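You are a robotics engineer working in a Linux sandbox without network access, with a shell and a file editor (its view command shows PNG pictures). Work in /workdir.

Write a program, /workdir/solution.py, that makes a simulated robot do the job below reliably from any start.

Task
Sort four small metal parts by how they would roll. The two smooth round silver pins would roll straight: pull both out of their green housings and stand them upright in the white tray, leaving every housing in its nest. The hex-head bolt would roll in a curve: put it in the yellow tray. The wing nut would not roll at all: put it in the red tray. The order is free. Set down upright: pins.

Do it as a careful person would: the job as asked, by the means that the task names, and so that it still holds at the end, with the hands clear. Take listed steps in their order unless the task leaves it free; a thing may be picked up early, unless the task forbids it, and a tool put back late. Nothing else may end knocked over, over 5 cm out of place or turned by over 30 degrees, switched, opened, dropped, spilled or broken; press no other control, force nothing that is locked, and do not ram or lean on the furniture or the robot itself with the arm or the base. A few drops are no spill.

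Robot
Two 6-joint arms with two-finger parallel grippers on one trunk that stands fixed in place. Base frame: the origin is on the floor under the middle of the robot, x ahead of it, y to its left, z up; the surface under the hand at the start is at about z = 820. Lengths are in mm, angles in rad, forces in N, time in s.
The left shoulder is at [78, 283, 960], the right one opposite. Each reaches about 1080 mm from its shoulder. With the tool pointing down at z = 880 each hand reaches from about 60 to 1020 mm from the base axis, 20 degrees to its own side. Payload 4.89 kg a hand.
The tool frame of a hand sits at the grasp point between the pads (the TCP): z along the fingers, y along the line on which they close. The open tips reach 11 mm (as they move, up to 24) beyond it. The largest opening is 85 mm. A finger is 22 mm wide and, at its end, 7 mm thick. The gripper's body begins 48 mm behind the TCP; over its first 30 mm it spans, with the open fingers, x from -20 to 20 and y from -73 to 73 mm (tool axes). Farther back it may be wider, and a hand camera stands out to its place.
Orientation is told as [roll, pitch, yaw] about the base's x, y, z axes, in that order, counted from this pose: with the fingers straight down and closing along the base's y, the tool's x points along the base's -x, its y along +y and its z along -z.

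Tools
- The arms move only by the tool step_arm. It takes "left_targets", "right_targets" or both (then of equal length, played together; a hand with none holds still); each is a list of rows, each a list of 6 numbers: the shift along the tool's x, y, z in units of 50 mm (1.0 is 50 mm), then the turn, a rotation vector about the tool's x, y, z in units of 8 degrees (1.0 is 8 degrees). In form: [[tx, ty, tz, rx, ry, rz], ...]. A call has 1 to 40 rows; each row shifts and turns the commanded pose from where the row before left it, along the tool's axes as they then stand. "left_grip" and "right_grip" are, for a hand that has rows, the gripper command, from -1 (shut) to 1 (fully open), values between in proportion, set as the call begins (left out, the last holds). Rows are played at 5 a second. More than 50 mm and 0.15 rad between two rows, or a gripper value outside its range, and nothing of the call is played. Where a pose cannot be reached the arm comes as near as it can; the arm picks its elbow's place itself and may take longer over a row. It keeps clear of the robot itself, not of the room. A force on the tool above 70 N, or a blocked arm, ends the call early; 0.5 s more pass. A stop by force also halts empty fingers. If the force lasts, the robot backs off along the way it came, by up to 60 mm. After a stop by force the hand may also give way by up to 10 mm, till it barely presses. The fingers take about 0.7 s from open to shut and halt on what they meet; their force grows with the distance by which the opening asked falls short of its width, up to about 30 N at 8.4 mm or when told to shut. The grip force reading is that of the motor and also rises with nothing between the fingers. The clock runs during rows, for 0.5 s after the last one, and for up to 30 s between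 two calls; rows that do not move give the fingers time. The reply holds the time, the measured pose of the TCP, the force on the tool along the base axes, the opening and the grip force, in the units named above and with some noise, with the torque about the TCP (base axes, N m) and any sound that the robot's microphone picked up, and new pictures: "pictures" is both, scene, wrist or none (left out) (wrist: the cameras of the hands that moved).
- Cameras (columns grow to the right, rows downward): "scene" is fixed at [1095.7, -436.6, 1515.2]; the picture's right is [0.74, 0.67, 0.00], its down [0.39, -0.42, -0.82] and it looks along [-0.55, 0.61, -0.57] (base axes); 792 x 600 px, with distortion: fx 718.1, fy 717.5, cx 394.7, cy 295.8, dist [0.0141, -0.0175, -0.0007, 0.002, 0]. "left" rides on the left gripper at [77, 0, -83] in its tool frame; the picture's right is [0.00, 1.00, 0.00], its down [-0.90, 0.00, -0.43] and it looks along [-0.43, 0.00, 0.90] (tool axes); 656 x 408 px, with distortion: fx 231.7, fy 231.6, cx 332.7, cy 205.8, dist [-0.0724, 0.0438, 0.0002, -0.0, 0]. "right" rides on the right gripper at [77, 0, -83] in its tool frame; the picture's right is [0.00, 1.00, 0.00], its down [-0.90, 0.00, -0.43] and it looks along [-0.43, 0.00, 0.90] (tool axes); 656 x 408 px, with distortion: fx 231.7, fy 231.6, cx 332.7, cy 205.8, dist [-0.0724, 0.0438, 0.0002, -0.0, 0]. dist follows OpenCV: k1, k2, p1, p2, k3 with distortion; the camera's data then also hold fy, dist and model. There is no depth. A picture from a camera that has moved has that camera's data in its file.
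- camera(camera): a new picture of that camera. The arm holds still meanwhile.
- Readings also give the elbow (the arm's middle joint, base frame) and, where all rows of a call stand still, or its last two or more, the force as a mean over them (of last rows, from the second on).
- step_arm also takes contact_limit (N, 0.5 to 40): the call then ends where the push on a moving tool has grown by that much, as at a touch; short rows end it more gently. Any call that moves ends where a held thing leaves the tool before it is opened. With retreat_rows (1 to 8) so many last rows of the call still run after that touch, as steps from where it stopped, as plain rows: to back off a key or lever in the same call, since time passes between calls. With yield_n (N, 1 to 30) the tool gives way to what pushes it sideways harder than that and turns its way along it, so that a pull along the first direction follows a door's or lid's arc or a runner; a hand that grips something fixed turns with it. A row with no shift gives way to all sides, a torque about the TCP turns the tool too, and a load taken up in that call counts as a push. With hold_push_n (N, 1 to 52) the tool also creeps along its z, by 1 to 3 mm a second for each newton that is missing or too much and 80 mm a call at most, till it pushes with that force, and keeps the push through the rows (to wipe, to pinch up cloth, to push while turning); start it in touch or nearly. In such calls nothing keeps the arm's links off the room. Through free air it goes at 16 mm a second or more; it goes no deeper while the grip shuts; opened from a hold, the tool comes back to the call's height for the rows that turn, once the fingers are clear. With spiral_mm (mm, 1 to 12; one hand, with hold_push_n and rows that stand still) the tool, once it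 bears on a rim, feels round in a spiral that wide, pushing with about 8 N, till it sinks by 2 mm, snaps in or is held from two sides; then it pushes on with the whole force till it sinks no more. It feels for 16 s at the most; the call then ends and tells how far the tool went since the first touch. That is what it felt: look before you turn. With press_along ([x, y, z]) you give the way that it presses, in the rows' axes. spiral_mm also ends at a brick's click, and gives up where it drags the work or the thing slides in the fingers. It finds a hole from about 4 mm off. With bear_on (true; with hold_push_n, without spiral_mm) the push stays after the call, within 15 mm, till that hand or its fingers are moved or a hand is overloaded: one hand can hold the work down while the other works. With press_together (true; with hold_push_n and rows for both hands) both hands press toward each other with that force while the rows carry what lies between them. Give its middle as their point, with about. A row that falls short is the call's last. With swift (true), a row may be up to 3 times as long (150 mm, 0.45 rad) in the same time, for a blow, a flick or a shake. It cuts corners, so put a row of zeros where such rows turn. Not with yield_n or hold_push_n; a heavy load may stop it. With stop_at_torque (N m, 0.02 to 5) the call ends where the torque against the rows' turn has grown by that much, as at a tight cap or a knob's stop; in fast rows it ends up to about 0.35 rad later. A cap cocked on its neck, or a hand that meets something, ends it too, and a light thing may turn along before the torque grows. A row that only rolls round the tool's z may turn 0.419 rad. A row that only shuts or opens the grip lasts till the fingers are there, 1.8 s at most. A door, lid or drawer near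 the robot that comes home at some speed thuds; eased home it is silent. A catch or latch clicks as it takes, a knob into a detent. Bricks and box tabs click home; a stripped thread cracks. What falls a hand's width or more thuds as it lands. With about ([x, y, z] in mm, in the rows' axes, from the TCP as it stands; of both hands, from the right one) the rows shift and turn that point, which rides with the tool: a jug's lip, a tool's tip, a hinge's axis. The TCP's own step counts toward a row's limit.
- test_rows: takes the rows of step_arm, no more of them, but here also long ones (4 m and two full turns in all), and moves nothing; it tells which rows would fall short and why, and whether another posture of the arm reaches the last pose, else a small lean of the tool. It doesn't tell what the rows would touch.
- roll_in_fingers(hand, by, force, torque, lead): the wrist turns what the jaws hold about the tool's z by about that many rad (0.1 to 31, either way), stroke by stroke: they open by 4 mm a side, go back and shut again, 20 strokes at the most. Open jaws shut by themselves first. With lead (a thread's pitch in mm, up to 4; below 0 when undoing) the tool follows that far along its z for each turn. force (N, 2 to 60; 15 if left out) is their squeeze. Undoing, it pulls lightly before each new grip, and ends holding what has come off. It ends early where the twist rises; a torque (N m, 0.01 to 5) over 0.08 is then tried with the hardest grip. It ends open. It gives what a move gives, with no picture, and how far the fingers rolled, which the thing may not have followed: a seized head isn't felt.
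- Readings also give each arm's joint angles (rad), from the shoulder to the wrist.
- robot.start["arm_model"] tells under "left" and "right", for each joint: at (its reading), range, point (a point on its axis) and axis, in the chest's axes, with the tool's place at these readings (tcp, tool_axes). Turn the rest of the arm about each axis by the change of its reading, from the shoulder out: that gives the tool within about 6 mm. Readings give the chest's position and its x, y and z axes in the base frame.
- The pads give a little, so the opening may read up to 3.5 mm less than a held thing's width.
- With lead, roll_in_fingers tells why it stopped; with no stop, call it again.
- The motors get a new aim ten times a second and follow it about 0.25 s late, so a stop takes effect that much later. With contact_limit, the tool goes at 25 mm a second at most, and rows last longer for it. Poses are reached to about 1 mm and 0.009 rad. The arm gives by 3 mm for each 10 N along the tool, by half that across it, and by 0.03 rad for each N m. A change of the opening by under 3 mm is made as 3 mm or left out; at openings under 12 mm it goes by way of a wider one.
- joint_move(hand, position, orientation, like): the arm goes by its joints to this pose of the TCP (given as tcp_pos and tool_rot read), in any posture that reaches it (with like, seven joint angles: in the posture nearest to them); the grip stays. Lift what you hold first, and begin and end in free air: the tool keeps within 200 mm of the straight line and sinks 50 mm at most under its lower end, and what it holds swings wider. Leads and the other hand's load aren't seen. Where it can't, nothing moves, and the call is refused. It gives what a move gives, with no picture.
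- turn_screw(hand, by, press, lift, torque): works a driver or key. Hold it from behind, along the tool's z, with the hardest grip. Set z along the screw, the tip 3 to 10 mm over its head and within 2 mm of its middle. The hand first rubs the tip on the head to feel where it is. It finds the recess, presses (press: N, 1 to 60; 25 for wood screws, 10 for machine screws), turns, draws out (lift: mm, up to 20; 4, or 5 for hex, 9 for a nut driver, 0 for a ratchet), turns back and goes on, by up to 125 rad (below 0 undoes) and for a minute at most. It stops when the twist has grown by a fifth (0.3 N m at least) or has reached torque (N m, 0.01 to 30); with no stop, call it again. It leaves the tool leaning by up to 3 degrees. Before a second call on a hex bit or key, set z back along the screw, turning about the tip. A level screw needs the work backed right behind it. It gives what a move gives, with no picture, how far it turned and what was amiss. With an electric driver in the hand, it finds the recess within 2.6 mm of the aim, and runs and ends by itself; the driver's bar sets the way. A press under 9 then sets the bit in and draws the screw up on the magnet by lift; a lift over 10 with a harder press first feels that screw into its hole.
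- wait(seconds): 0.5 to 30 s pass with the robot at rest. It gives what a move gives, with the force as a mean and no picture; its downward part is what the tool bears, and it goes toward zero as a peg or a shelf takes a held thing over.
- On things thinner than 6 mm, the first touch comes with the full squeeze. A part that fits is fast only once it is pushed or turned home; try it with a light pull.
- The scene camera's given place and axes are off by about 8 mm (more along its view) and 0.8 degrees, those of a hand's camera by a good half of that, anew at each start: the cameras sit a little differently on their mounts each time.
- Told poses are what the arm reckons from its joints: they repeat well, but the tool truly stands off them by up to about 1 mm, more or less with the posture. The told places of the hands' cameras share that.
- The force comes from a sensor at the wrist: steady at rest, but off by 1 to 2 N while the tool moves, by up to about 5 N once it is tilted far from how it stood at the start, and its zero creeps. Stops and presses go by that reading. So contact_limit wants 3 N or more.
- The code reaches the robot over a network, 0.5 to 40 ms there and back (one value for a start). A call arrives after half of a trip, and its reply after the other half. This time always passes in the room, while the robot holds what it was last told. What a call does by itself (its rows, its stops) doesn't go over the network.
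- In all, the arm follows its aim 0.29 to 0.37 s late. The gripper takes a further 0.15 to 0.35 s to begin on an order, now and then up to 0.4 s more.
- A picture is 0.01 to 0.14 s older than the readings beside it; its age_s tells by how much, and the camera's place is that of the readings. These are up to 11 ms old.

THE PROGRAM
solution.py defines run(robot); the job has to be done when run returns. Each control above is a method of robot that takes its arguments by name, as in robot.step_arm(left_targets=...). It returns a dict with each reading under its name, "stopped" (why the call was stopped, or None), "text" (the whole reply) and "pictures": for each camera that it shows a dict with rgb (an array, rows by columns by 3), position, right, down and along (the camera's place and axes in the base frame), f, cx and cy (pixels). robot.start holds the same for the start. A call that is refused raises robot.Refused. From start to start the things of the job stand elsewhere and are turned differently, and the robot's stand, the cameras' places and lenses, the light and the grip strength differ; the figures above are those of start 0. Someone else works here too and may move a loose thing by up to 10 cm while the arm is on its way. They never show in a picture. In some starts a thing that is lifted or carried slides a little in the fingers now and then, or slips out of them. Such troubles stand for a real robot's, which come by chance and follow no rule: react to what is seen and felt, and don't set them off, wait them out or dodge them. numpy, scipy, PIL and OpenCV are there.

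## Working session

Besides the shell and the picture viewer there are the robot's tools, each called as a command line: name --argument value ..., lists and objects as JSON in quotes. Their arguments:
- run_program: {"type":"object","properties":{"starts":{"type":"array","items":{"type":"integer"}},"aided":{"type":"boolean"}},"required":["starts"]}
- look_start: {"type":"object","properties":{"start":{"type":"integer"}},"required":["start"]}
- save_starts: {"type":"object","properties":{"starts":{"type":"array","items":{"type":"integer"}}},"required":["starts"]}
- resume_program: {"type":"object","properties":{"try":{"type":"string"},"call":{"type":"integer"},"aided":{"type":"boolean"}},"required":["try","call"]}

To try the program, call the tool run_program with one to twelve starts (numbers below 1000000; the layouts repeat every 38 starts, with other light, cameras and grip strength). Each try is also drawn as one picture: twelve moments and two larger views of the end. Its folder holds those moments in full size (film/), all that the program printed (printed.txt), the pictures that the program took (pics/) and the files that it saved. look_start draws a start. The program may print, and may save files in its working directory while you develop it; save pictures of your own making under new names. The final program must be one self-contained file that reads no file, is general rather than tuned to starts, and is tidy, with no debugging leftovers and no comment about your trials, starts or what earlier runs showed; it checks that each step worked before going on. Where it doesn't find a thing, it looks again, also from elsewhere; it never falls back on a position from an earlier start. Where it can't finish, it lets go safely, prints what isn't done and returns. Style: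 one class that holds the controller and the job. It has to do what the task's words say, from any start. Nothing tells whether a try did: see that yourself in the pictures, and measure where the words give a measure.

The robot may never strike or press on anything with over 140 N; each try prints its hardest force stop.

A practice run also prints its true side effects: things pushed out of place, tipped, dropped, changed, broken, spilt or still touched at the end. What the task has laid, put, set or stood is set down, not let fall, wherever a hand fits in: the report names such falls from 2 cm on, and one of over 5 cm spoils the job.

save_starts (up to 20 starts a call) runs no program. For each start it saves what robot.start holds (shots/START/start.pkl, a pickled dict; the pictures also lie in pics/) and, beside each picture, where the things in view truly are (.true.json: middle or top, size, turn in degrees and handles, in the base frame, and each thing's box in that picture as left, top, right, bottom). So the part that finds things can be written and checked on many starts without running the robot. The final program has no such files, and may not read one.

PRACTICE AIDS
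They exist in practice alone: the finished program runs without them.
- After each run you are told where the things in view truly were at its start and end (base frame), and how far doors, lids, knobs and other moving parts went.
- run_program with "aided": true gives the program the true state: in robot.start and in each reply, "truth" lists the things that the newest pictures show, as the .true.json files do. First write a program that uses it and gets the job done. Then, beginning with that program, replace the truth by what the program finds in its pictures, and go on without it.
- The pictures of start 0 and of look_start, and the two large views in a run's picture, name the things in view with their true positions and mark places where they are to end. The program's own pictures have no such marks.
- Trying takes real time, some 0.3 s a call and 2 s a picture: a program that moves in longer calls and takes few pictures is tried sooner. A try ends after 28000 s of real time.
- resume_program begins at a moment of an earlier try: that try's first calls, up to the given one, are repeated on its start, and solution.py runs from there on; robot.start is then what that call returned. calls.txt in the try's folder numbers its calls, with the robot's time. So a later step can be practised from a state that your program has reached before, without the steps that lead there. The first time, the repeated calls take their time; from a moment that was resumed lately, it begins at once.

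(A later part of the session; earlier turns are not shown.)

```bash
cd /workdir && sed -n 1,420p solution.py
```

```text
"""Sort two pins, a hex bolt and a wing nut into their trays with the left hand and its camera.

Lengths are in mm and angles in rad, in the base frame. A flat pose is (x, y, yaw).
"""
from itertools import product
from types import SimpleNamespace

import cv2
import numpy as np
from scipy.spatial.transform import Rotation

UP = np.array([0.0, 0.0, 1.0])
TOOL_DOWN = np.diag([-1.0, 1.0, -1.0])
FULL_OPENING, PART_OPENING = 85.0, 40.0
TOUCH_FORCE = 6.0
# A held pin may slide this far down in the fingers; the hand and its load keep a margin from the room.
SLIDE, MARGIN = 18.0, 6.0
ATTEMPTS, ROUNDS = 6, 3

TABLE_Z, CLEAR_Z = 820.0, 980.0
TRAY_HALF = np.array([95.0, 62.5])
TRAY_FLOOR_Z, TRAY_RIM_Z = 824.0, 855.0
TRAY_COLOURS = ("white", "yellow", "red")
# The bolt crosses its tray's wall broadside: end first, it would be left propped there if it slipped.
PARTS = {
    "wing nut": SimpleNamespace(tray="red", lengths=(27, 52), broadside=False),
    "bolt": SimpleNamespace(tray="yellow", lengths=(54, 85), broadside=True),
}
STEPS = (*PARTS, "pins")

PIN_COUNT, PIN_RADIUS, PIN_LENGTH = 2, 12.5, 48.0
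NESTS = np.array([[x, y, 0.0] for x in (-100, 0, 100) for y in (-80, 0, 80)])
NEST_Z, FLANGE_Z, COLLAR_Z = 887.0, 892.0, 907.0
COLLAR_RADIUS, COLLAR_WALL = 16.25, 6.5
# In the rack's frame: its overhanging top, its base, the control box, its switches and the camera post.
FIXTURES = np.array([[[-158, -450, 852], [200, 600, 890]], [[-144, -450, 0], [200, 600, 890]],
                     [[-366, 178, 0], [-255, 415, 864]], [[-345, 188, 0], [-285, 405, 896]],
                     [[-171, 301, 0], [-131, 381, 1600]]], float)
SURVEY = ((-170, 30), (-70, -110), (-360, -210), (-480, -40), (-400, 90), (-310, -60))
# The hand leans outward and to the left: it reaches farther and the forearm clears the camera post.
LEAN, HEADING = np.radians([40, 25])
SHOULDER, TURNING_X = np.array([60.0, 420.0, 0.0]), 560.0


# ---------------------------------------------------------------- geometry

def unit(vectors):
    return vectors / (np.linalg.norm(vectors, axis=-1, keepdims=True) + 1e-9)


def at(point, z):
    return np.array([point[0], point[1], z], float)


def flat_distance(a, b):
    return float(np.hypot(a[0] - b[0], a[1] - b[1]))


def ring(radius, count):
    angles = np.linspace(0, 2 * np.pi, count, endpoint=False)
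    return radius * np.c_[np.cos(angles), np.sin(angles), np.zeros(count)]


def place(shape, poses):
    """The points of a shape (n, 3) at each of the flat poses (m, 3), as (m, n, 3)."""
    poses = np.atleast_2d(poses)
    cos, sin = np.cos(poses[:, 2:]), np.sin(poses[:, 2:])
    x = poses[:, :1] + cos * shape[:, 0] - sin * shape[:, 1]
    y = poses[:, 1:2] + sin * shape[:, 0] + cos * shape[:, 1]
    return np.stack([x, y, np.broadcast_to(shape[:, 2], x.shape)], -1)


def seen_from(pose, points):
    """Where points lie, seen from above, in the frame of a flat pose."""
    cos, sin = np.cos(pose[2]), np.sin(pose[2])
    return (np.asarray(points)[..., :2] - pose[:2]) @ [[cos, -sin], [sin, cos]]


def outside_tray(tray, points):
    """How far points lie outside a tray's rim, seen from above; negative inside."""
    return (np.abs(seen_from(tray, points)) - TRAY_HALF).max(-1)


def line_angle(angle):
    """The angle of the same line between a quarter turn to either side."""
    return (angle + np.pi / 2) % np.pi - np.pi / 2


def heading(angle):
    return np.array([np.cos(angle), np.sin(angle), 0.0])


def tool_axes(roll=0.0, pitch=0.0, yaw=0.0):
    return Rotation.from_euler("xyz", [roll, pitch, yaw]).as_matrix() @ TOOL_DOWN


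def tool_angles(axes):
    return Rotation.from_matrix(axes @ TOOL_DOWN).as_euler("xyz")


def leaning_axes(axis=UP, toward=heading(HEADING), lean=LEAN):
    """Tool axes that lean from a pin's axis toward a direction, the camera over the pin's top."""
    x = axis * np.sin(lean) + toward * np.cos(lean)
    z = toward * np.sin(lean) - axis * np.cos(lean)
    return np.stack([x, np.cross(z, x), z], -1)


def poses_through(stops, step, turn):
    """Tool poses (position, axes) on straight lines through some stops, at most a step and a turn apart."""
    poses = [stops[0]]
    for (start, start_axes), (end, end_axes) in zip(stops, stops[1:]):
        first, last = tool_angles(start_axes), tool_angles(end_axes)
        count = int(np.ceil(max(np.linalg.norm(end - start) / step, np.linalg.norm(last - first) / turn, 1)))
        poses += [(start + share * (end - start), tool_axes(*(first + share * (last - first))))
                  for share in np.arange(1, count + 1) / count]
    return poses


def rows_through(poses):
    return [[*((b - a) @ axes / 50).tolist(), *(Rotation.from_matrix(axes.T @ then).as_rotvec(True) / 8).tolist()]
            for (a, axes), (b, then) in zip(poses, poses[1:])]


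def tip_reach(gap):
    """How far the finger tips stand beyond the TCP; they swing on 55 mm links."""
    return np.sqrt(55.0 ** 2 - (gap / 2 - 7.0) ** 2) - 31.0


def search(score, start, span, step, rounds=3):
    """Maximise a vectorised score on ever finer grids; gives the best parameters and score."""
    best, span, step = (np.array(v, float) for v in (start, span, step))
    for _ in range(rounds):
        ticks = [np.arange(-round(a / b), round(a / b) + 1) * b for a, b in zip(span, step)]
        trials = best + np.stack(np.meshgrid(*ticks), -1).reshape(-1, len(best))
        values = np.concatenate([score(trials[i:i + 4000]) for i in range(0, len(trials), 4000)])
        best, span, step = trials[values.argmax()], np.minimum(span, step), step / 2
    return best, float(values.max())


# ---------------------------------------------------------------- camera

def blur(image, sigma):
    return cv2.GaussianBlur(image, (0, 0), sigma)


def disc(radius):
    return cv2.getStructuringElement(cv2.MORPH_ELLIPSE, (2 * radius + 1, 2 * radius + 1))


def sample(image, pixels):
    return cv2.remap(image, pixels.astype(np.float32), None, cv2.INTER_LINEAR)


def project(view, points):
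    local = (points - view.eye) @ view.frame.T
    flat = local[..., :2] / np.maximum(local[..., 2:], 1.0)
    x, y = flat[..., 0], flat[..., 1]
    k1, k2, p1, p2, k3 = view.dist
    r2 = np.minimum(x * x + y * y, 4.0)
    bent = flat * (1 + r2 * (k1 + r2 * (k2 + r2 * k3)))[..., None]
    bent[..., 0] += 2 * p1 * x * y + p2 * (r2 + 2 * x * x)
    bent[..., 1] += 2 * p2 * x * y + p1 * (r2 + 2 * y * y)
    return np.clip(bent * view.focal + view.centre, -5000, 5000)


def level_grid(view, centre, half, z, cell):
    """The points of a level grid round a centre, and their pixels."""
    xs, ys = (np.arange(c - h, c + h + cell, cell) for c, h in zip(centre, np.broadcast_to(half, 2)))
    grid = np.stack([*np.meshgrid(xs, ys), np.full((len(ys), len(xs)), z)], -1)
    return grid, project(view, grid)


def make_view(picture, tcp, axes, gap, mount):
    """A hand picture with its corrected camera, where it is clear of the fingers, and its edges."""
    frame = np.array([picture["right"], picture["down"], picture["along"]], float)
    view = SimpleNamespace(
        rgb=np.asarray(picture["rgb"], np.float32),
        eye=np.asarray(picture["position"], float) + mount[:3] @ frame,
        frame=Rotation.from_euler("z", mount[3]).as_matrix() @ frame,
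        focal=np.array([picture["f"], picture["fy"]]),
        centre=np.array([picture["cx"], picture["cy"]]),
        dist=np.asarray(picture["dist"], float), tcp=tcp, axes=axes, gap=gap, fresh=None)
    view.clear = np.ones(view.rgb.shape[:2], np.float32)
    reach, inner = tip_reach(gap), gap / 2 - 1.5
    pad = [(13, y, z) for y in (inner, inner + 18) for z in (reach - 45, reach + 1.5)]
    links = [(20, inner, reach - 42), (20, inner + 34, reach - 42), (20, inner, -70), (20, 76, -70)]
    body = [(22, y, z) for y in (0, 40) for z in (-47, -70)]
    for side in (-1, 1):
        for corners in (pad, links, body):
            box = np.array([[x * face, y * side, z] for x, y, z in corners for face in (-1, 1)])
            hull = cv2.convexHull(project(view, tcp + box @ axes.T).astype(np.int32))
            cv2.fillConvexPoly(view.clear, hull, 0.0)
    view.edges = edge_directions(view.rgb) * view.clear[..., None]
    return view


def edge_directions(rgb):
    """Each pixel's edge as a vector at twice its normal's angle, about 1 long at any contrast."""
    image = blur(np.sqrt(rgb + 20), 0.7)
    dx, dy = cv2.Sobel(image, cv2.CV_32F, 1, 0), cv2.Sobel(image, cv2.CV_32F, 0, 1)
    xx, yy, xy = (blur(term.mean(2), 0.6) for term in (dx * dx, dy * dy, dx * dy))
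    power = xx + yy
    scale = 0.5 * power + 0.7 * blur(power, 2.5) + 3 * np.percentile(power, 25) + 1e-6
    return np.dstack([xx - yy, 2 * xy]) / scale[..., None]


def support_along(field, pixels, directions):
    """How well the lines of a field of edges run along given directions at given pixels."""
    lines, (x, y) = sample(field, pixels), np.moveaxis(unit(directions), -1, 0)
    return lines[..., 0] * (y * y - x * x) - lines[..., 1] * 2 * x * y


def edge_support(view, points, tangents):
    """How well the picture's edges run along an outline, on the mean of its points."""
    pixels = project(view, points)
    return support_along(view.edges, pixels, project(view, points + 0.3 * tangents) - pixels).mean(-1)


def fit_mount(view):
    """The camera's shift and twist on its mount, from the outline of the open finger tips."""
    y = view.gap / 2
    edges = [([10, y + t, 9.5], [0, 0, 1]) for t in np.linspace(1, 6, 10)]
    edges += [([t, y, 11], [0, -1, 0]) for t in np.linspace(-8, 8, 10)]
    edges += [([-11, y, 9.5 - t], [0, -1, 0]) for t in np.linspace(3, 22, 10)]
    points, normals = (np.array(v, float) for v in zip(*edges))
    points, normals = (np.vstack([v, v * [1, -1, 1]]) @ view.axes.T for v in (points, normals))
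    points += view.tcp
    local = (points - view.eye) @ view.frame.T
    out = 1.2 * unit(project(view, points + normals) - project(view, points))
    light = blur(view.rgb.max(2), 0.8)

    def score(mounts):
        turns = Rotation.from_euler("z", mounts[:, 3:]).as_matrix()
        moved = (local - mounts[:, None, :3]) @ turns.transpose(0, 2, 1)
        pixels = project(view, view.eye + moved @ view.frame)
        return np.tanh((sample(light, pixels + out) - sample(light, pixels - out)) / 80).mean(1)

    mount, _ = search(score, [0, 0, 0, 0], [12, 12, 12, 0], [0.8, 0.8, 3, 1], 1)
    return search(score, mount, [0.8, 0.8, 3, 0.02], [0.4, 0.4, 1, 0.01], 5)


# ---------------------------------------------------------------- trays and loose parts

def tint(rgb, colour):
    red, green, blue = np.moveaxis(rgb, -1, 0)
    if colour == "red":
        return red - np.maximum(green, blue)
    return np.minimum(red, green) - blue if colour == "yellow" else rgb.min(-1)


def colour_of(rgb):
    colour = max(("red", "yellow"), key=lambda name: tint(rgb, name))
    return colour if tint(rgb, colour) > 0.3 * rgb.max() else "white"


def tray_outline(grow, z=TRAY_RIM_Z):
    """16 points along each of a tray's four sides, so far outside its rim."""
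    (long, short), t = TRAY_HALF + grow, np.linspace(-1, 1, 16)
    sides = [np.c_[t * (long - 15), np.full(16, side * short)] for side in (-1, 1)]
    sides += [np.c_[np.full(16, side * long), t * (short - 15)] for side in (-1, 1)]
    return np.c_[np.vstack(sides), np.full(64, z)]


def fit_tray(view, colour, guess, hidden=0.0):
    """Fit a tray's rim near a guess; a side that is out of sight scores as given by hidden."""
    shade = blur(tint(view.rgb, colour), 0.6)

    def score(poses):
        inner, outer = (project(view, place(tray_outline(grow), poses)) for grow in (-1.5, 3.0))
        seen = (sample(view.clear, inner) * sample(view.clear, outer)).reshape(-1, 4, 16)
        step = np.tanh((sample(shade, inner) - sample(shade, outer)) / 20).reshape(-1, 4, 16)
        sides = ((step * seen).sum(2) + 2 * hidden) / (seen.sum(2) + 2)
        return np.sort(sides, axis=1) @ [0.3, 0.3, 0.2, 0.2]

    pose, value = search(score, guess, [4, 4, 0.03], [2, 2, 0.015])
    pixels = project(view, place(tray_outline(-35.0, TRAY_FLOOR_Z), pose))
    floor = sample(view.rgb, pixels)[sample(view.clear, pixels) > 0.99]
    return pose, value if len(floor) > 10 and colour_of(np.median(floor, 0)) == colour else 0.0


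def find_tray(view, colour):
    """The flat pose of the tray of this colour if its whole rim is in the picture, else None."""
    cell = 3.0
    grid, pixels = level_grid(view, (560, view.eye[1]), (300, 520), TRAY_RIM_Z, cell)
    shade = sample(blur(tint(view.rgb, colour), 0.6), pixels)
    seen = cv2.erode(sample(view.clear, pixels), disc(2))
    slopes = np.dstack([cv2.Sobel(shade, cv2.CV_32F, *order) / 4 * seen for order in ((1, 0), (0, 1))])
    slopes /= np.linalg.norm(slopes, axis=2, keepdims=True) + 15
    guesses = []
    for yaw in np.radians(np.arange(-90, 90, 3)):
        inner, outer = (place(tray_outline(grow), [0, 0, yaw])[0, :, :2] for grow in (-1.5, 3.0))
        pattern = np.zeros((81, 81, 2), np.float32)
        columns, rows = np.round((inner + outer) / 2 / cell).astype(int).T + 40
        pattern[rows, columns] = inner - outer
        match = cv2.matchTemplate(slopes, pattern, cv2.TM_CCORR)
        for _ in range(3):
            _, value, _, (column, row) = cv2.minMaxLoc(match)
            guesses.append((value, *grid[row + 40, column + 40, :2], yaw))
            cv2.circle(match, (column, row), 12, 0.0, -1)
    fits = [fit_tray(view, colour, guess[1:]) for guess in sorted(guesses, reverse=True)[:20]]
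    pose, value = max(fits, key=lambda fit: fit[1])
    return pose if value > 0.68 else None


def tray_walls(view, tray, grid):
    """Where a tray's rim and outer walls cover a level grid of 1 mm cells."""
    def outline(grow, z):
        corners = np.array([[x, y, 0.0] for x in (-1, 1) for y in (-1, 1)]) * [*(TRAY_HALF + grow), 0]
        rays = place(corners + z * UP, tray)[0] - view.eye
        points = view.eye + rays * (grid[0, 0, 2] - view.eye[2]) / rays[:, 2:] - grid[0, 0]
        return cv2.convexHull(points[:, :2].astype(np.int32))

    rim, foot = outline(0.0, TRAY_RIM_Z), outline(-9.0, TABLE_Z)
    walls = np.zeros(grid.shape[:2], np.uint8)
    cv2.fillConvexPoly(walls, cv2.convexHull(np.vstack([rim, foot])), 1)
    cv2.fillConvexPoly(walls, rim, 0)
    cv2.polylines(walls, [rim], True, 1, 5)
    return cv2.dilate(walls, disc(4)) > 0


def find_islands(view, trays, half):
    """Small things on the bare table or a tray's floor: patches of fine detail in a smooth ground.

    Gives the flat pose of each, its yaw along its length, and that length.
    """
    light = blur(np.sqrt(view.rgb.mean(2) + 20), 0.8)
    detail = blur(np.abs(cv2.Laplacian(light, cv2.CV_32F, ksize=3)), 1.2)
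    grid, pixels = level_grid(view, view.tcp[:2], half, TABLE_Z + 9, 1.0)
    detail, light, seen = sample(detail, pixels), sample(light, pixels), sample(view.clear, pixels) > 0.99
    seen[[0, -1]] = seen[:, [0, -1]] = False
    noise = max(0.03 * np.median(light[seen]), 2.8 * np.percentile(detail[seen], 25))
    smooth = cv2.morphologyEx(((detail < noise) & seen).astype(np.uint8), cv2.MORPH_OPEN, disc(3))
    _, areas, stats, _ = cv2.connectedComponentsWithStats(smooth, connectivity=4)
    ground = areas == 1 + stats[1:, cv2.CC_STAT_AREA].argmax()
    walls = np.zeros_like(seen)
    for tray in trays:
        ground |= (outside_tray(tray, grid) < 0) & (smooth > 0)
        walls |= tray_walls(view, tray, grid)
    islands = []
    for limit in (noise, 1.7 * noise):
        # Long straight edges across the table belong to the furniture.
        lines = cv2.morphologyEx((detail > limit).astype(np.uint8), cv2.MORPH_OPEN, np.ones((95, 1), np.uint8))
        rough = (((detail > limit) & ~walls & (cv2.dilate(lines, disc(2)) == 0)) | ~seen).astype(np.uint8)
        _, specks, stats, _ = cv2.connectedComponentsWithStats(rough)
        small = (stats[:, 2:4].max(1) < 80) & (stats[:, cv2.CC_STAT_AREA] > 12)
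        small[specks[~seen]] = False
        count, groups = cv2.connectedComponents(cv2.dilate(small[specks].astype(np.uint8), disc(3)))
        for label in range(1, count):
            zone = groups == label
            body = zone & small[specks]
            if body.sum() < 200 or np.percentile(detail[body], 90) < 2.7 * noise:
                continue
            shore = (cv2.dilate(zone.astype(np.uint8), disc(4)) > 0) & ~zone
            points = grid[body][:, :2]
            centre = points.mean(0)
            across, along = np.linalg.eigh(np.cov(points.T))[1].T
            if (ground[shore].sum() > max(0.65 * (shore & ~walls).sum(), 0.3 * shore.sum())
                    and 10 < np.ptp(points @ across) < 35
                    and all(flat_distance(centre, pose) > 25 for pose, _ in islands)):
                yaw = line_angle(np.arctan2(along[1], along[0]))
                islands.append((np.array([*centre, yaw]), np.ptp(points @ along)))
    return islands


# ---------------------------------------------------------------- rack and pins

def green_share(view):
    red, green, blue = np.moveaxis(view.rgb, -1, 0)
    share = np.clip(2.5 * (green - red) / (green + 20), 0, 1) * (green > blue) * view.clear
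    return blur(share, 1.0)


def housing_support(view, green, racks):
    """For each flat pose of the rack and each nest, how well a green collar stands out there."""
    on, off = (sample(green, project(view, place((NESTS[:, None] + outline).reshape(-1, 3), racks)))
               for outline in (ring(COLLAR_RADIUS, 12) + (COLLAR_Z - 2) * UP, ring(42, 12) + FLANGE_Z * UP))
    return (on - off).reshape(-1, len(NESTS), 12).mean(2)


def find_rack(view):
    """The flat pose of the middle of the nine green housings, or None."""
    green = green_share(view)

    def score(racks):
        return housing_support(view, green, racks).mean(1)

    pose, _ = search(score, [view.eye[0] + 150, view.eye[1], 0], [200, 250, 0], [10, 10, 1], 1)
    pose, value = search(score, pose, [8, 8, 0.04], [2, 2, 0.01])
    return pose if value > 0.72 else None


def fit_top(views, guess, span, height_span=0):
    """Fit the round top of an upright pin near a guess; gives its middle and its support."""
    circle = ring(PIN_RADIUS, 36)
    tangents = unit(np.cross(UP, circle))

    def score(tops):
        return np.min([edge_support(view, tops[:, None] + circle, tangents) for view in views], 0)

    return search(score, guess, [span, span, height_span], [1, 1, 1])


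def make_pin(centre, axis=UP, number=None, falling=False):
    """A pin by its middle and the direction of its top; an upright one stands on either end."""
    upright = abs(axis[2]) > 0.95
    return SimpleNamespace(centre=centre, axis=np.sign(axis[2]) * UP if upright else axis, upright=upright,
                           number=number, falling=falling)


def pin_rims(centres, axes):
    """Points round both ends and the middle of each pin."""
    side = unit(np.cross(axes, UP) + [1e-3, 0, 0])
    frames = np.stack([side, np.cross(axes, side), axes], -2)
    rims = np.vstack([ring(PIN_RADIUS, 8) + level * PIN_LENGTH * UP for level in (-0.5, 0, 0.5)])
    return centres[..., None, :] + rims @ frames


def pin_outline(eye, centres, axes):
    """Points on the outline of each pin as it is seen from an eye, and the outline's directions."""
    centre, axis = centres[:, None], axes[:, None]
```

```bash
cd /workdir && sed -n 420,800p solution.py
```

```text
    centre, axis = centres[:, None], axes[:, None]
    axis = axis * np.where((axis * (eye - centre)).sum(-1, keepdims=True) < 0, -1, 1)
    side = unit(np.cross(axis, eye - centre + 1e-3))
    front = np.cross(side, axis)
    points, tangents = [], []
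    for end, arc in ((1, np.arange(12) * np.pi / 6), (-1, np.linspace(0.3, np.pi - 0.3, 6))):
        cos, sin = np.cos(arc)[:, None], np.sin(arc)[:, None]
        points.append(centre + end * axis * PIN_LENGTH / 2 + PIN_RADIUS * (side * cos + front * sin))
        tangents.append(front * cos - side * sin)
        points.append(centre + axis * np.linspace(-21, 21, 8)[:, None] + end * PIN_RADIUS * side)
        tangents.append(np.repeat(axis, 8, 1))
    return np.concatenate(points, 1), np.concatenate(tangents, 1)


def hide_rims(view, trays):
    """Blank the trays' rims in a view: they pass for a pin's side, and a falling pin shifts them."""
    for tray in trays:
        corners = np.array([[-1, -1, 0], [-1, 1, 0], [1, 1, 0], [1, -1, 0]]) * [*(TRAY_HALF - 1), 0]
        rim = place(np.linspace(corners, np.roll(corners, -1, 0), 8, axis=1).reshape(-1, 3) + TRAY_RIM_Z * UP, tray)
        cv2.polylines(view.clear, np.round(project(view, rim)).astype(np.int32), True, 0.0, 5)
    view.edges *= view.clear[..., None]
    return view


def mark_changes(view, before):
    """Give a view the map of what is not green and differs from an earlier view from that place."""
    corners = at(view.eye, FLANGE_Z) + ring(150, 4)
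    warp = cv2.getPerspectiveTransform(*(project(v, corners).astype(np.float32) for v in (before, view)))
    old, known = (cv2.warpPerspective(image, warp, view.clear.shape[::-1]) for image in (before.rgb, before.clear))
    new, old = (np.log(blur(rgb, 0.9) + 30) for rgb in (view.rgb, old))
    change = blur(np.abs(new - old - blur(new - old, 2.5)).mean(2), 1.0)
    jitter = 0.3 * blur(np.abs(old - blur(old, 2.5)).mean(2), 1.0) + 3 * np.median(change[view.clear > 0])
    view.fresh = change ** 2 / (change ** 2 + jitter ** 2) * (1 - green_share(view)) * view.clear * known


def changed_places(views, centre, free_space):
    """Where the views agree on a pin-sized change just above a support, clear ones near a centre first."""
    maps, grids = [], []
    for z in (838.0, 852.0, 905.0, 920.0):
        grid = level_grid(views[0], centre, 450, z, 2.0)[0]
        pixels = [project(view, grid) for view in views]
        fresh = sum(sample(view.fresh, where) for view, where in zip(views, pixels))
        share = fresh / (sum(sample(view.clear, where) for view, where in zip(views, pixels)) + 0.5)
        nearness = 1 / (1 + np.linalg.norm(grid[..., :2] - centre, axis=-1) / 200)
        maps.append((blur(share, 3.5) - 0.5 * blur(share, 12)) * (np.abs(free_space(grid) - 20) < 16) * nearness)
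        grids.append(grid)
    maps, places = np.array(maps), []
    for _ in range(7):
        best = np.unravel_index(maps.argmax(), maps.shape)
        places.append(grids[best[0]][best[1:]])
        maps[:, np.linalg.norm((grids[0] - places[-1])[..., :2], axis=-1) < 30] = 0
    return places


def streak_directions(view):
    """Thin light or dark lines, such as the highlights along a pin, in the same form as the edges."""
    light = blur(np.log(view.rgb.mean(2) + 30), 1.0)
    xx, yy, xy = (cv2.Sobel(light, cv2.CV_32F, *order) / 4 for order in ((2, 0), (0, 2), (1, 1)))
    field = np.dstack([xx - yy, 2 * xy]) * np.sign(xx + yy)[..., None]
    return blur(field / (np.linalg.norm(field, axis=2, keepdims=True) + 0.02), 0.8) * view.clear[..., None]


def pin_support(views, centres, axes):
    """How well pins agree with the views: by outline, by what is new there and by their highlights."""
    shapes, changes = [], []
    for view in views:
        points, tangents = pin_outline(view.eye, centres, axes)
        pixels = project(view, points)
        middle = pixels.mean(1, keepdims=True)
        core, inner, outer = (middle + scale * (pixels - middle) for scale in (0.3, 0.7, 1.4))
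        outline = support_along(view.edges, pixels, project(view, points + 0.3 * tangents) - pixels)
        along = np.diff(project(view, centres[:, None] + [[0], [1]] * axes[:, None]), axis=1)
        streaks = [support_along(view.streaks, where, along).clip(0) for where in (core, inner, outer)]
        shapes.append((outline + (streaks[0] + streaks[1]) / 2 - streaks[2]).mean(1))
        if view.fresh is not None:
            changes.append((sample(view.fresh, inner) - sample(view.fresh, outer)).mean(1))
    return np.mean(shapes, 0) + 0.8 * np.mean(changes or [0.0], 0)


def fit_pin(views, guess, free_space):
    """Fit a pin at rest near a guess to the nearest views that show it; gives it and its support."""
    views = [view for view in views if sample(view.clear, project(view, guess + ring(15, 8)[None])).mean() > 0.5]
    views = sorted(views, key=lambda view: np.linalg.norm(view.eye - guess))[:4]
    views = [SimpleNamespace(**vars(view), streaks=streak_directions(view)) for view in views]
    soft = [SimpleNamespace(**{**vars(view), "edges": blur(view.edges, 1.3)}) for view in views]
    levels = (TRAY_FLOOR_Z - 1,) if guess[2] < 875 else (FLANGE_Z - 1, COLLAR_Z)
    middle = np.mean(levels)

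    def unrest(centres, axes):
        """How far pins sink into the room or float above it."""
        rims = pin_rims(centres, axes)
        room, height = free_space(rims), rims[..., 2] - rims[..., 2].min(-1, keepdims=True)
        core = free_space(np.stack([centres + end * (PIN_LENGTH / 2 - PIN_RADIUS) * axes for end in (-1, 1)])).min(0)
        return np.max([-room.min(-1) - 1.5, PIN_RADIUS - 5 - core, (room + height).min(-1)], 0).clip(1) - 1

    def support(views, centres, axes):
        propped = (np.abs(axes[:, 2]) - 0.08).clip(0, 0.15)
        return pin_support(views, centres, axes) - 0.04 * unrest(centres, axes) - propped

    def rough_fit(axis, level):
        start = at(guess, level - pin_rims(np.zeros(3), axis)[:, 2].min())
        return *search(lambda c: support(soft, c, axis + 0 * c), start, [24, 24, 0], [3, 3, 1], 1), axis

    def fine_fit(centre, _, axis):
        across = np.linalg.svd(axis[None])[2][1:]
        best, value = search(lambda p: support(views, p[:, :3], unit(axis + p[:, 3:] @ across)),
                             [*centre, 0, 0], [2, 2, 2, 0.1, 0.1], [2, 2, 2, 0.1, 0.1], 4)
        return make_pin(best[:3], unit(axis + best[3:] @ across)), value

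    def upright_fit(level):
        top, value = fit_top(views[:2], at(guess, level + PIN_LENGTH), 28)
        centre = top - PIN_LENGTH / 2 * UP
        return make_pin(centre), 2 * value - 0.2 - 0.04 * unrest(centre, UP)

    if len(views) < 2:
        return make_pin(guess), 0.0
    tilted = [ring(np.cos(rise), count) + np.sin(rise) * UP for rise, count in ((0.35, 18), (0.75, 14), (1.1, 8))]
    rough = [rough_fit(axis, level) for axis in np.vstack([ring(1, 32)[:16], *tilted]) for level in {levels[0], middle}]
    rough.sort(key=lambda fit: -fit[1])
    return max([*map(upright_fit, levels), *(fine_fit(*fit) for fit in rough[:5])], key=lambda fit: fit[1])


# ---------------------------------------------------------------- free space and grasps

def solid_distance(*beyond):
    """Signed distance to a solid, from how far points lie beyond each of its square-set bounds."""
    beyond = np.stack(beyond)
    return np.linalg.norm(np.maximum(beyond, 0), axis=0) + np.minimum(beyond.max(0), 0)


def room_distance(points, rack, trays, pins):
    """How far points are from the table, the fixtures, the housings, the trays and some pins."""
    flat, z = seen_from(rack, points), points[..., 2]
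    local = np.concatenate([flat, z[..., None]], -1)
    collars = np.linalg.norm(flat - np.clip(np.round(flat / NESTS[-1, :2]), -1, 1) * NESTS[-1, :2], axis=-1)
    distances = [z - TABLE_Z, solid_distance(np.abs(collars - COLLAR_RADIUS) - COLLAR_WALL / 2, z - COLLAR_Z)]
    for low, high in FIXTURES:
        distances.append(solid_distance(*np.moveaxis(np.maximum(low - local, local - high), -1, 0)))
    for tray in trays:
        outside = outside_tray(tray, points)
        distances.append(solid_distance(outside + 7, z - TRAY_FLOOR_Z))
        distances.append(solid_distance(np.abs(outside + 4) - 3, z - TRAY_RIM_Z))
    for pin in pins:
        along = (points - pin.centre) @ pin.axis
        across = np.linalg.norm(np.cross(points - pin.centre, pin.axis), axis=-1)
        distances.append(solid_distance(across - PIN_RADIUS, np.abs(along) - PIN_LENGTH / 2))
    return np.min(distances, 0)


def hand_balls(gap):
    """Balls (x, y, z, radius) in the tool's frame that stand for the fingers, body and camera."""
    reach, inner = tip_reach(gap), gap / 2
    finger = [(11, inner, reach), (11, inner + 7, reach), (11, inner + 7, reach - 8), (11, inner + 8, reach - 16),
              (12, inner + 13, reach - 26), (13, inner + 20, reach - 36), (20, inner + 30, reach - 48)]
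    balls = [(x * face, y * side, z, 0) for x, y, z in finger for face in (-1, 0, 1) for side in (-1, 1)]
    balls += [(0, y, -66, 23) for y in (-50, -25, 0, 25, 50)]
    return np.array(balls + [(0, 0, z, 44) for z in (-110, -150, -200)] + [(80, 0, -95, 32)], float)


def clears_post(rack, position, axes):
    """Whether the line from the shoulder by the wrist to the hand keeps well off the camera post."""
    wrist = position - 262 * axes[:, 2]
    line = np.vstack([np.linspace(SHOULDER, wrist, 30), np.linspace(wrist, position, 8)])
    return np.linalg.norm(seen_from(rack, line) - FIXTURES[-1, 0, :2] - 20, axis=1).min() > 205


def part_grasps(pose, length, floor):
    """Ways to take a part from above, across it or end to end, each with a cost."""
    ways = [(*way, 10.0, PART_OPENING) for way in product((0, -8, 8), (0, -7, 7), (0, -0.4, 0.4))]
    ways += [(0, across, -np.copysign(np.pi / 2, pose[2]), length, length + 15) for across in (0, -7, 7)]
    for along, across, turn, width, opening in ways:
        height = tip_reach(width) + 2
        yield SimpleNamespace(tcp=place(np.array([[along, across, floor + height]]), pose)[0, 0], height=height,
                              axes=tool_axes(yaw=pose[2] + turn), width=width, opening=opening,
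                              endwise=width == length, cost=(abs(along) + abs(across)) / 10 + abs(turn))


def pin_grasps(pin):
    """Ways to take a pin, each with a cost; leaning in over its top, the hand can stand it up at once."""
    def grasp(axes, point, depth, cost, stands, width=2 * PIN_RADIUS):
        tcp = point - depth * axes[:, 2]
        back = unit(UP - axes[2, 1] * axes[:, 1]) if width < PIN_LENGTH else -axes[:, 2]
        return SimpleNamespace(pin=pin, tcp=tcp, axes=axes, cost=cost + 3 * abs(axes[2, 1]), stands=stands,
                               width=width, back=back, offset=(pin.centre - tcp) @ axes, top=pin.axis @ axes)

    if pin.upright:
        # With the pads' lowest corner on its axis, a pin that slips out is not flicked aside.
        stands = pin.axis[2] > 0
        for turn, lean in product(np.radians([0, 25, 50, 75]), np.radians([40, 25, 55] if stands else [55])):
            axes = leaning_axes(UP, heading(HEADING + turn), lean)
            corner = pin.centre - UP + 11 * axes[:, 0]
            yield grasp(axes, corner, tip_reach(2 * PIN_RADIUS), turn + 2 * abs(lean - LEAN), stands)
        return
    down = unit(pin.axis * pin.axis[2] - UP)
    for end, roll in product((1, -1), np.radians(np.arange(0, 360, 15))):
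        axis = end * pin.axis
        toward = down * np.cos(roll) + np.cross(axis, down) * np.sin(roll)
        for lean, shift in product(np.radians([40, 25, 52, 65, 78, 90, 102, 115, 128]), (14, 7, 0, -7, -14)):
            axes = leaning_axes(axis, toward, lean)
            stands = end > 0 and lean < 1.2 and shift > 0
            cost = (14 - shift) / 40 + (lean < 0.5) if stands else 1 + abs(shift) / 40 + abs(np.cos(lean))
            if axes[2, 2] < -0.6 and abs(axes[2, 1]) < 0.55:
                yield grasp(axes, pin.centre + shift * axis, 18.5, cost, stands)
        axes = np.stack([np.cross(axis, toward), axis, toward], -1)
        if abs(axis[2]) < 0.3 and toward[2] < -0.65:
            for shift in (0, -5, 5):
                yield grasp(axes, pin.centre + shift * axes[:, 0], 16.5, 1.5 + abs(shift) / 10, False, PIN_LENGTH)


def pin_places(grasp, tray):
    """Ways to stand a held pin in a tray, near end first, or else to lay it there for a better grasp."""
    def frame(top, reach):
        return np.stack([top, reach, np.cross(top, reach)], -1)

    held = frame(grasp.top, unit(UP - grasp.top * grasp.top[2]))
    ways = [(heading(tray[2] + np.pi + turn), -UP, 3 + abs(turn)) for turn in np.radians(range(-180, 180, 30))]
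    if grasp.stands:
        ways += [(UP, heading(HEADING + turn), turn) for turn in np.radians([0, 25, 50, 75])]
    for (top, reach, cost), along, across in product(ways, (-42, 0, 38), (-18, 0, 18)):
        axes, upright = frame(top, reach) @ held.T, top[2] > 0.5
        height = PIN_LENGTH / 2 if upright else PIN_RADIUS
        centre = place(np.array([[along, across, TRAY_FLOOR_Z + height]]), tray)[0, 0]
        cost += (abs(across) + 100 * (along == 0) + (along if upright else -along)) / 200
        yield SimpleNamespace(pin=make_pin(centre, top, grasp.pin.number), axes=axes,
                              tcp=centre - axes @ grasp.offset, cost=cost)


def lane_route(rack, start, goal):
    """The corners of a way from a place on the rack to its front edge that leads between the housings."""
    (x, y), goal_y = seen_from(rack, start), seen_from(rack, goal)[1]
    cross, lane = NESTS[-1, :2] / 2 * np.where([x > 25, goal_y > 0], 1, -1)
    corners = [[cross, y, 0], [cross, lane, 0], [-150, lane, 0]]
    return list(place(np.array(corners), rack)[0]) if x > -125 else []


# ---------------------------------------------------------------- controller and job

class Sorter:
    def __init__(self, robot):
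        self.robot = robot
        self.reading = robot.start
        self.mount = None
        self.gripping = False
        self.grasp = None
        self.wake = self.tcp, self.axes
        self.trays = {}
        self.rack = None
        self.first_survey = None
        self.stood = []
        self.other_pins = []
        self.last_known = []
        self.misses = []

    # ------------------------------------------------------------ the arm

    @property
    def tcp(self):
        return np.array(self.reading["left_tcp_pos"], float)

    @property
    def axes(self):
        return tool_axes(*self.reading["left_tool_rot"])

    @property
    def gap(self):
        return self.reading["left_finger_gap"]

    def play(self, hand, stops, step, **options):
        """Go from the measured pose through some others; tells whether nothing stopped the way."""
        start = np.array(self.reading[f"{hand}_tcp_pos"]), tool_axes(*self.reading[f"{hand}_tool_rot"])
        poses = poses_through([start, *stops], step, 0.12)
        rows = rows_through(poses)
        for first in range(0, len(rows), 40):
            options[f"{hand}_targets"] = rows[first:first + 40]
            self.reading = self.robot.step_arm(**options)
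            if self.reading["stopped"]:
                break
        # A stop takes effect some rows late: its cause lies that far back on the way.
        reached = np.argmin([np.linalg.norm(position - self.reading[f"{hand}_tcp_pos"]) for position, _ in poses])
        self.wake = poses[max(reached - 3, 0)]
        return not self.reading["stopped"]

    def move(self, position, axes=None, step=35.0, opening=None, within=2.5, via=()):
        """Move through free air, and check that the hand arrives with whatever it held."""
        goal = position, self.axes if axes is None else axes
        options = {} if opening is None else {"left_grip": 2 * opening / FULL_OPENING - 1}
        for stops in ([*via, goal], [goal], [goal]):
            free = self.play("left", stops, step, **options)
            self.check_grip()
            if not free and (self.gripping or "left the tool" not in self.reading["stopped"]):
                raise RuntimeError(self.reading["stopped"])
            if np.linalg.norm(self.tcp - position) < within:
                return
        raise RuntimeError("the hand does not reach its place")

    def feel(self, position):
        """Move gently until something is touched; tells how far short of the position that was."""
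        free = self.play("left", [(position, self.axes)], 35.0, contact_limit=TOUCH_FORCE)
        return 0.0 if free else float(np.linalg.norm(self.tcp - position))

    def set_fingers(self, opening):
        self.reading = self.robot.step_arm(left_targets=[[0.0] * 6], left_grip=2 * opening / FULL_OPENING - 1)

    def holds(self):
        if self.gripping and self.reading["left_gripper_force"] < 8:
            self.reading = self.robot.wait(seconds=1.0)
        return self.gripping and self.gap > 2 and self.reading["left_gripper_force"] >= 8

    def check_grip(self):
        if self.gripping and not self.holds():
            self.note_release(*self.wake)
            raise RuntimeError("the fingers are empty")

    def note_release(self, position, axes, falling=True):
        """Note that the fingers hold nothing now, and where a pin was when it left them."""
        if self.grasp:
            number, offset, top = self.grasp.pin.number, self.grasp.offset, self.grasp.top
            self.last_known[number] = make_pin(position + axes @ offset, axes @ top, number, falling)
        self.gripping, self.grasp = False, None

    def grip(self):
        self.set_fingers(0.0)
        self.gripping = True
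        self.check_grip()

    def release(self):
        width = self.gap
        self.note_release(self.tcp, self.axes, falling=False)
        self.set_fingers(min(width + 20, FULL_OPENING))
        if self.gap < min(width + 10, FULL_OPENING - 5):
            raise RuntimeError("the fingers do not open")

    def set_down(self, z):
        """Lower the held thing until it is borne, which should be with the TCP near z, and let go."""
        for _ in range(2):
            short = self.feel(at(self.tcp, z - 12))
            self.check_grip()
            if 0 < short < 18 + SLIDE:
                return self.release()
        raise RuntimeError("there is no support at the height expected")

    def withdraw(self):
        """Set down whatever is still held right where the hand is, and rise clear of everything."""
        if self.holds():
            self.feel(at(self.tcp, TABLE_Z + 15))
            self.release()
        self.note_release(*self.wake)
        self.move(at(self.tcp, max(self.tcp[2], CLEAR_Z)), within=30.0)

    def can_follow(self, *stops):
        """Whether the arm can go through these poses in turn, clear of the camera post."""
        poses = poses_through([(self.tcp, self.axes), *stops], 100.0, 0.35)
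        return (all(abs(tool_angles(axes)[2]) < 2.9 and clears_post(self.rack, position, axes)
                    for position, axes in poses)
                and "fall short" not in self.robot.test_rows(left_targets=rows_through(poses))["text"])

    # ------------------------------------------------------------ looking

    def look(self):
        picture = self.robot.camera(camera="left")["pictures"]["left"]
        return make_view(picture, self.tcp, self.axes, self.gap, np.zeros(4) if self.mount is None else self.mount)

    def look_from(self, position, axes):
        """Rise first, go over, and take a picture with the fingers wide open."""
        if self.tcp[2] < min(position[2], CLEAR_Z) - 10:
            self.move(at(self.tcp, min(position[2], CLEAR_Z)), within=20.0)
        via = []
        if abs(tool_angles(axes)[2] - tool_angles(self.axes)[2]) > 1.0:
            # The hand turns near the shoulder, where the arm has reach to spare.
            near = min(self.tcp, position, key=lambda point: flat_distance(point, SHOULDER))
            via = [(np.minimum(near, [TURNING_X, np.inf, np.inf]), turned) for turned in (self.axes, axes)]
        self.move(position, axes, opening=None if self.gripping else FULL_OPENING, within=150.0, via=via)
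        return self.look()

    def prepare(self):
        """Park the right hand, and measure how the left camera sits on its mount."""
        if not self.play("right", [(np.array([350.0, -450.0, 1200.0]), tool_axes())], 35.0):
            raise RuntimeError("the right hand cannot be parked")
        fits = []
        for y in (80, -60, 200):
            fits.append(fit_mount(self.look_from(np.array([320.0, y, 1000.0]), tool_axes(pitch=0.44))))
```

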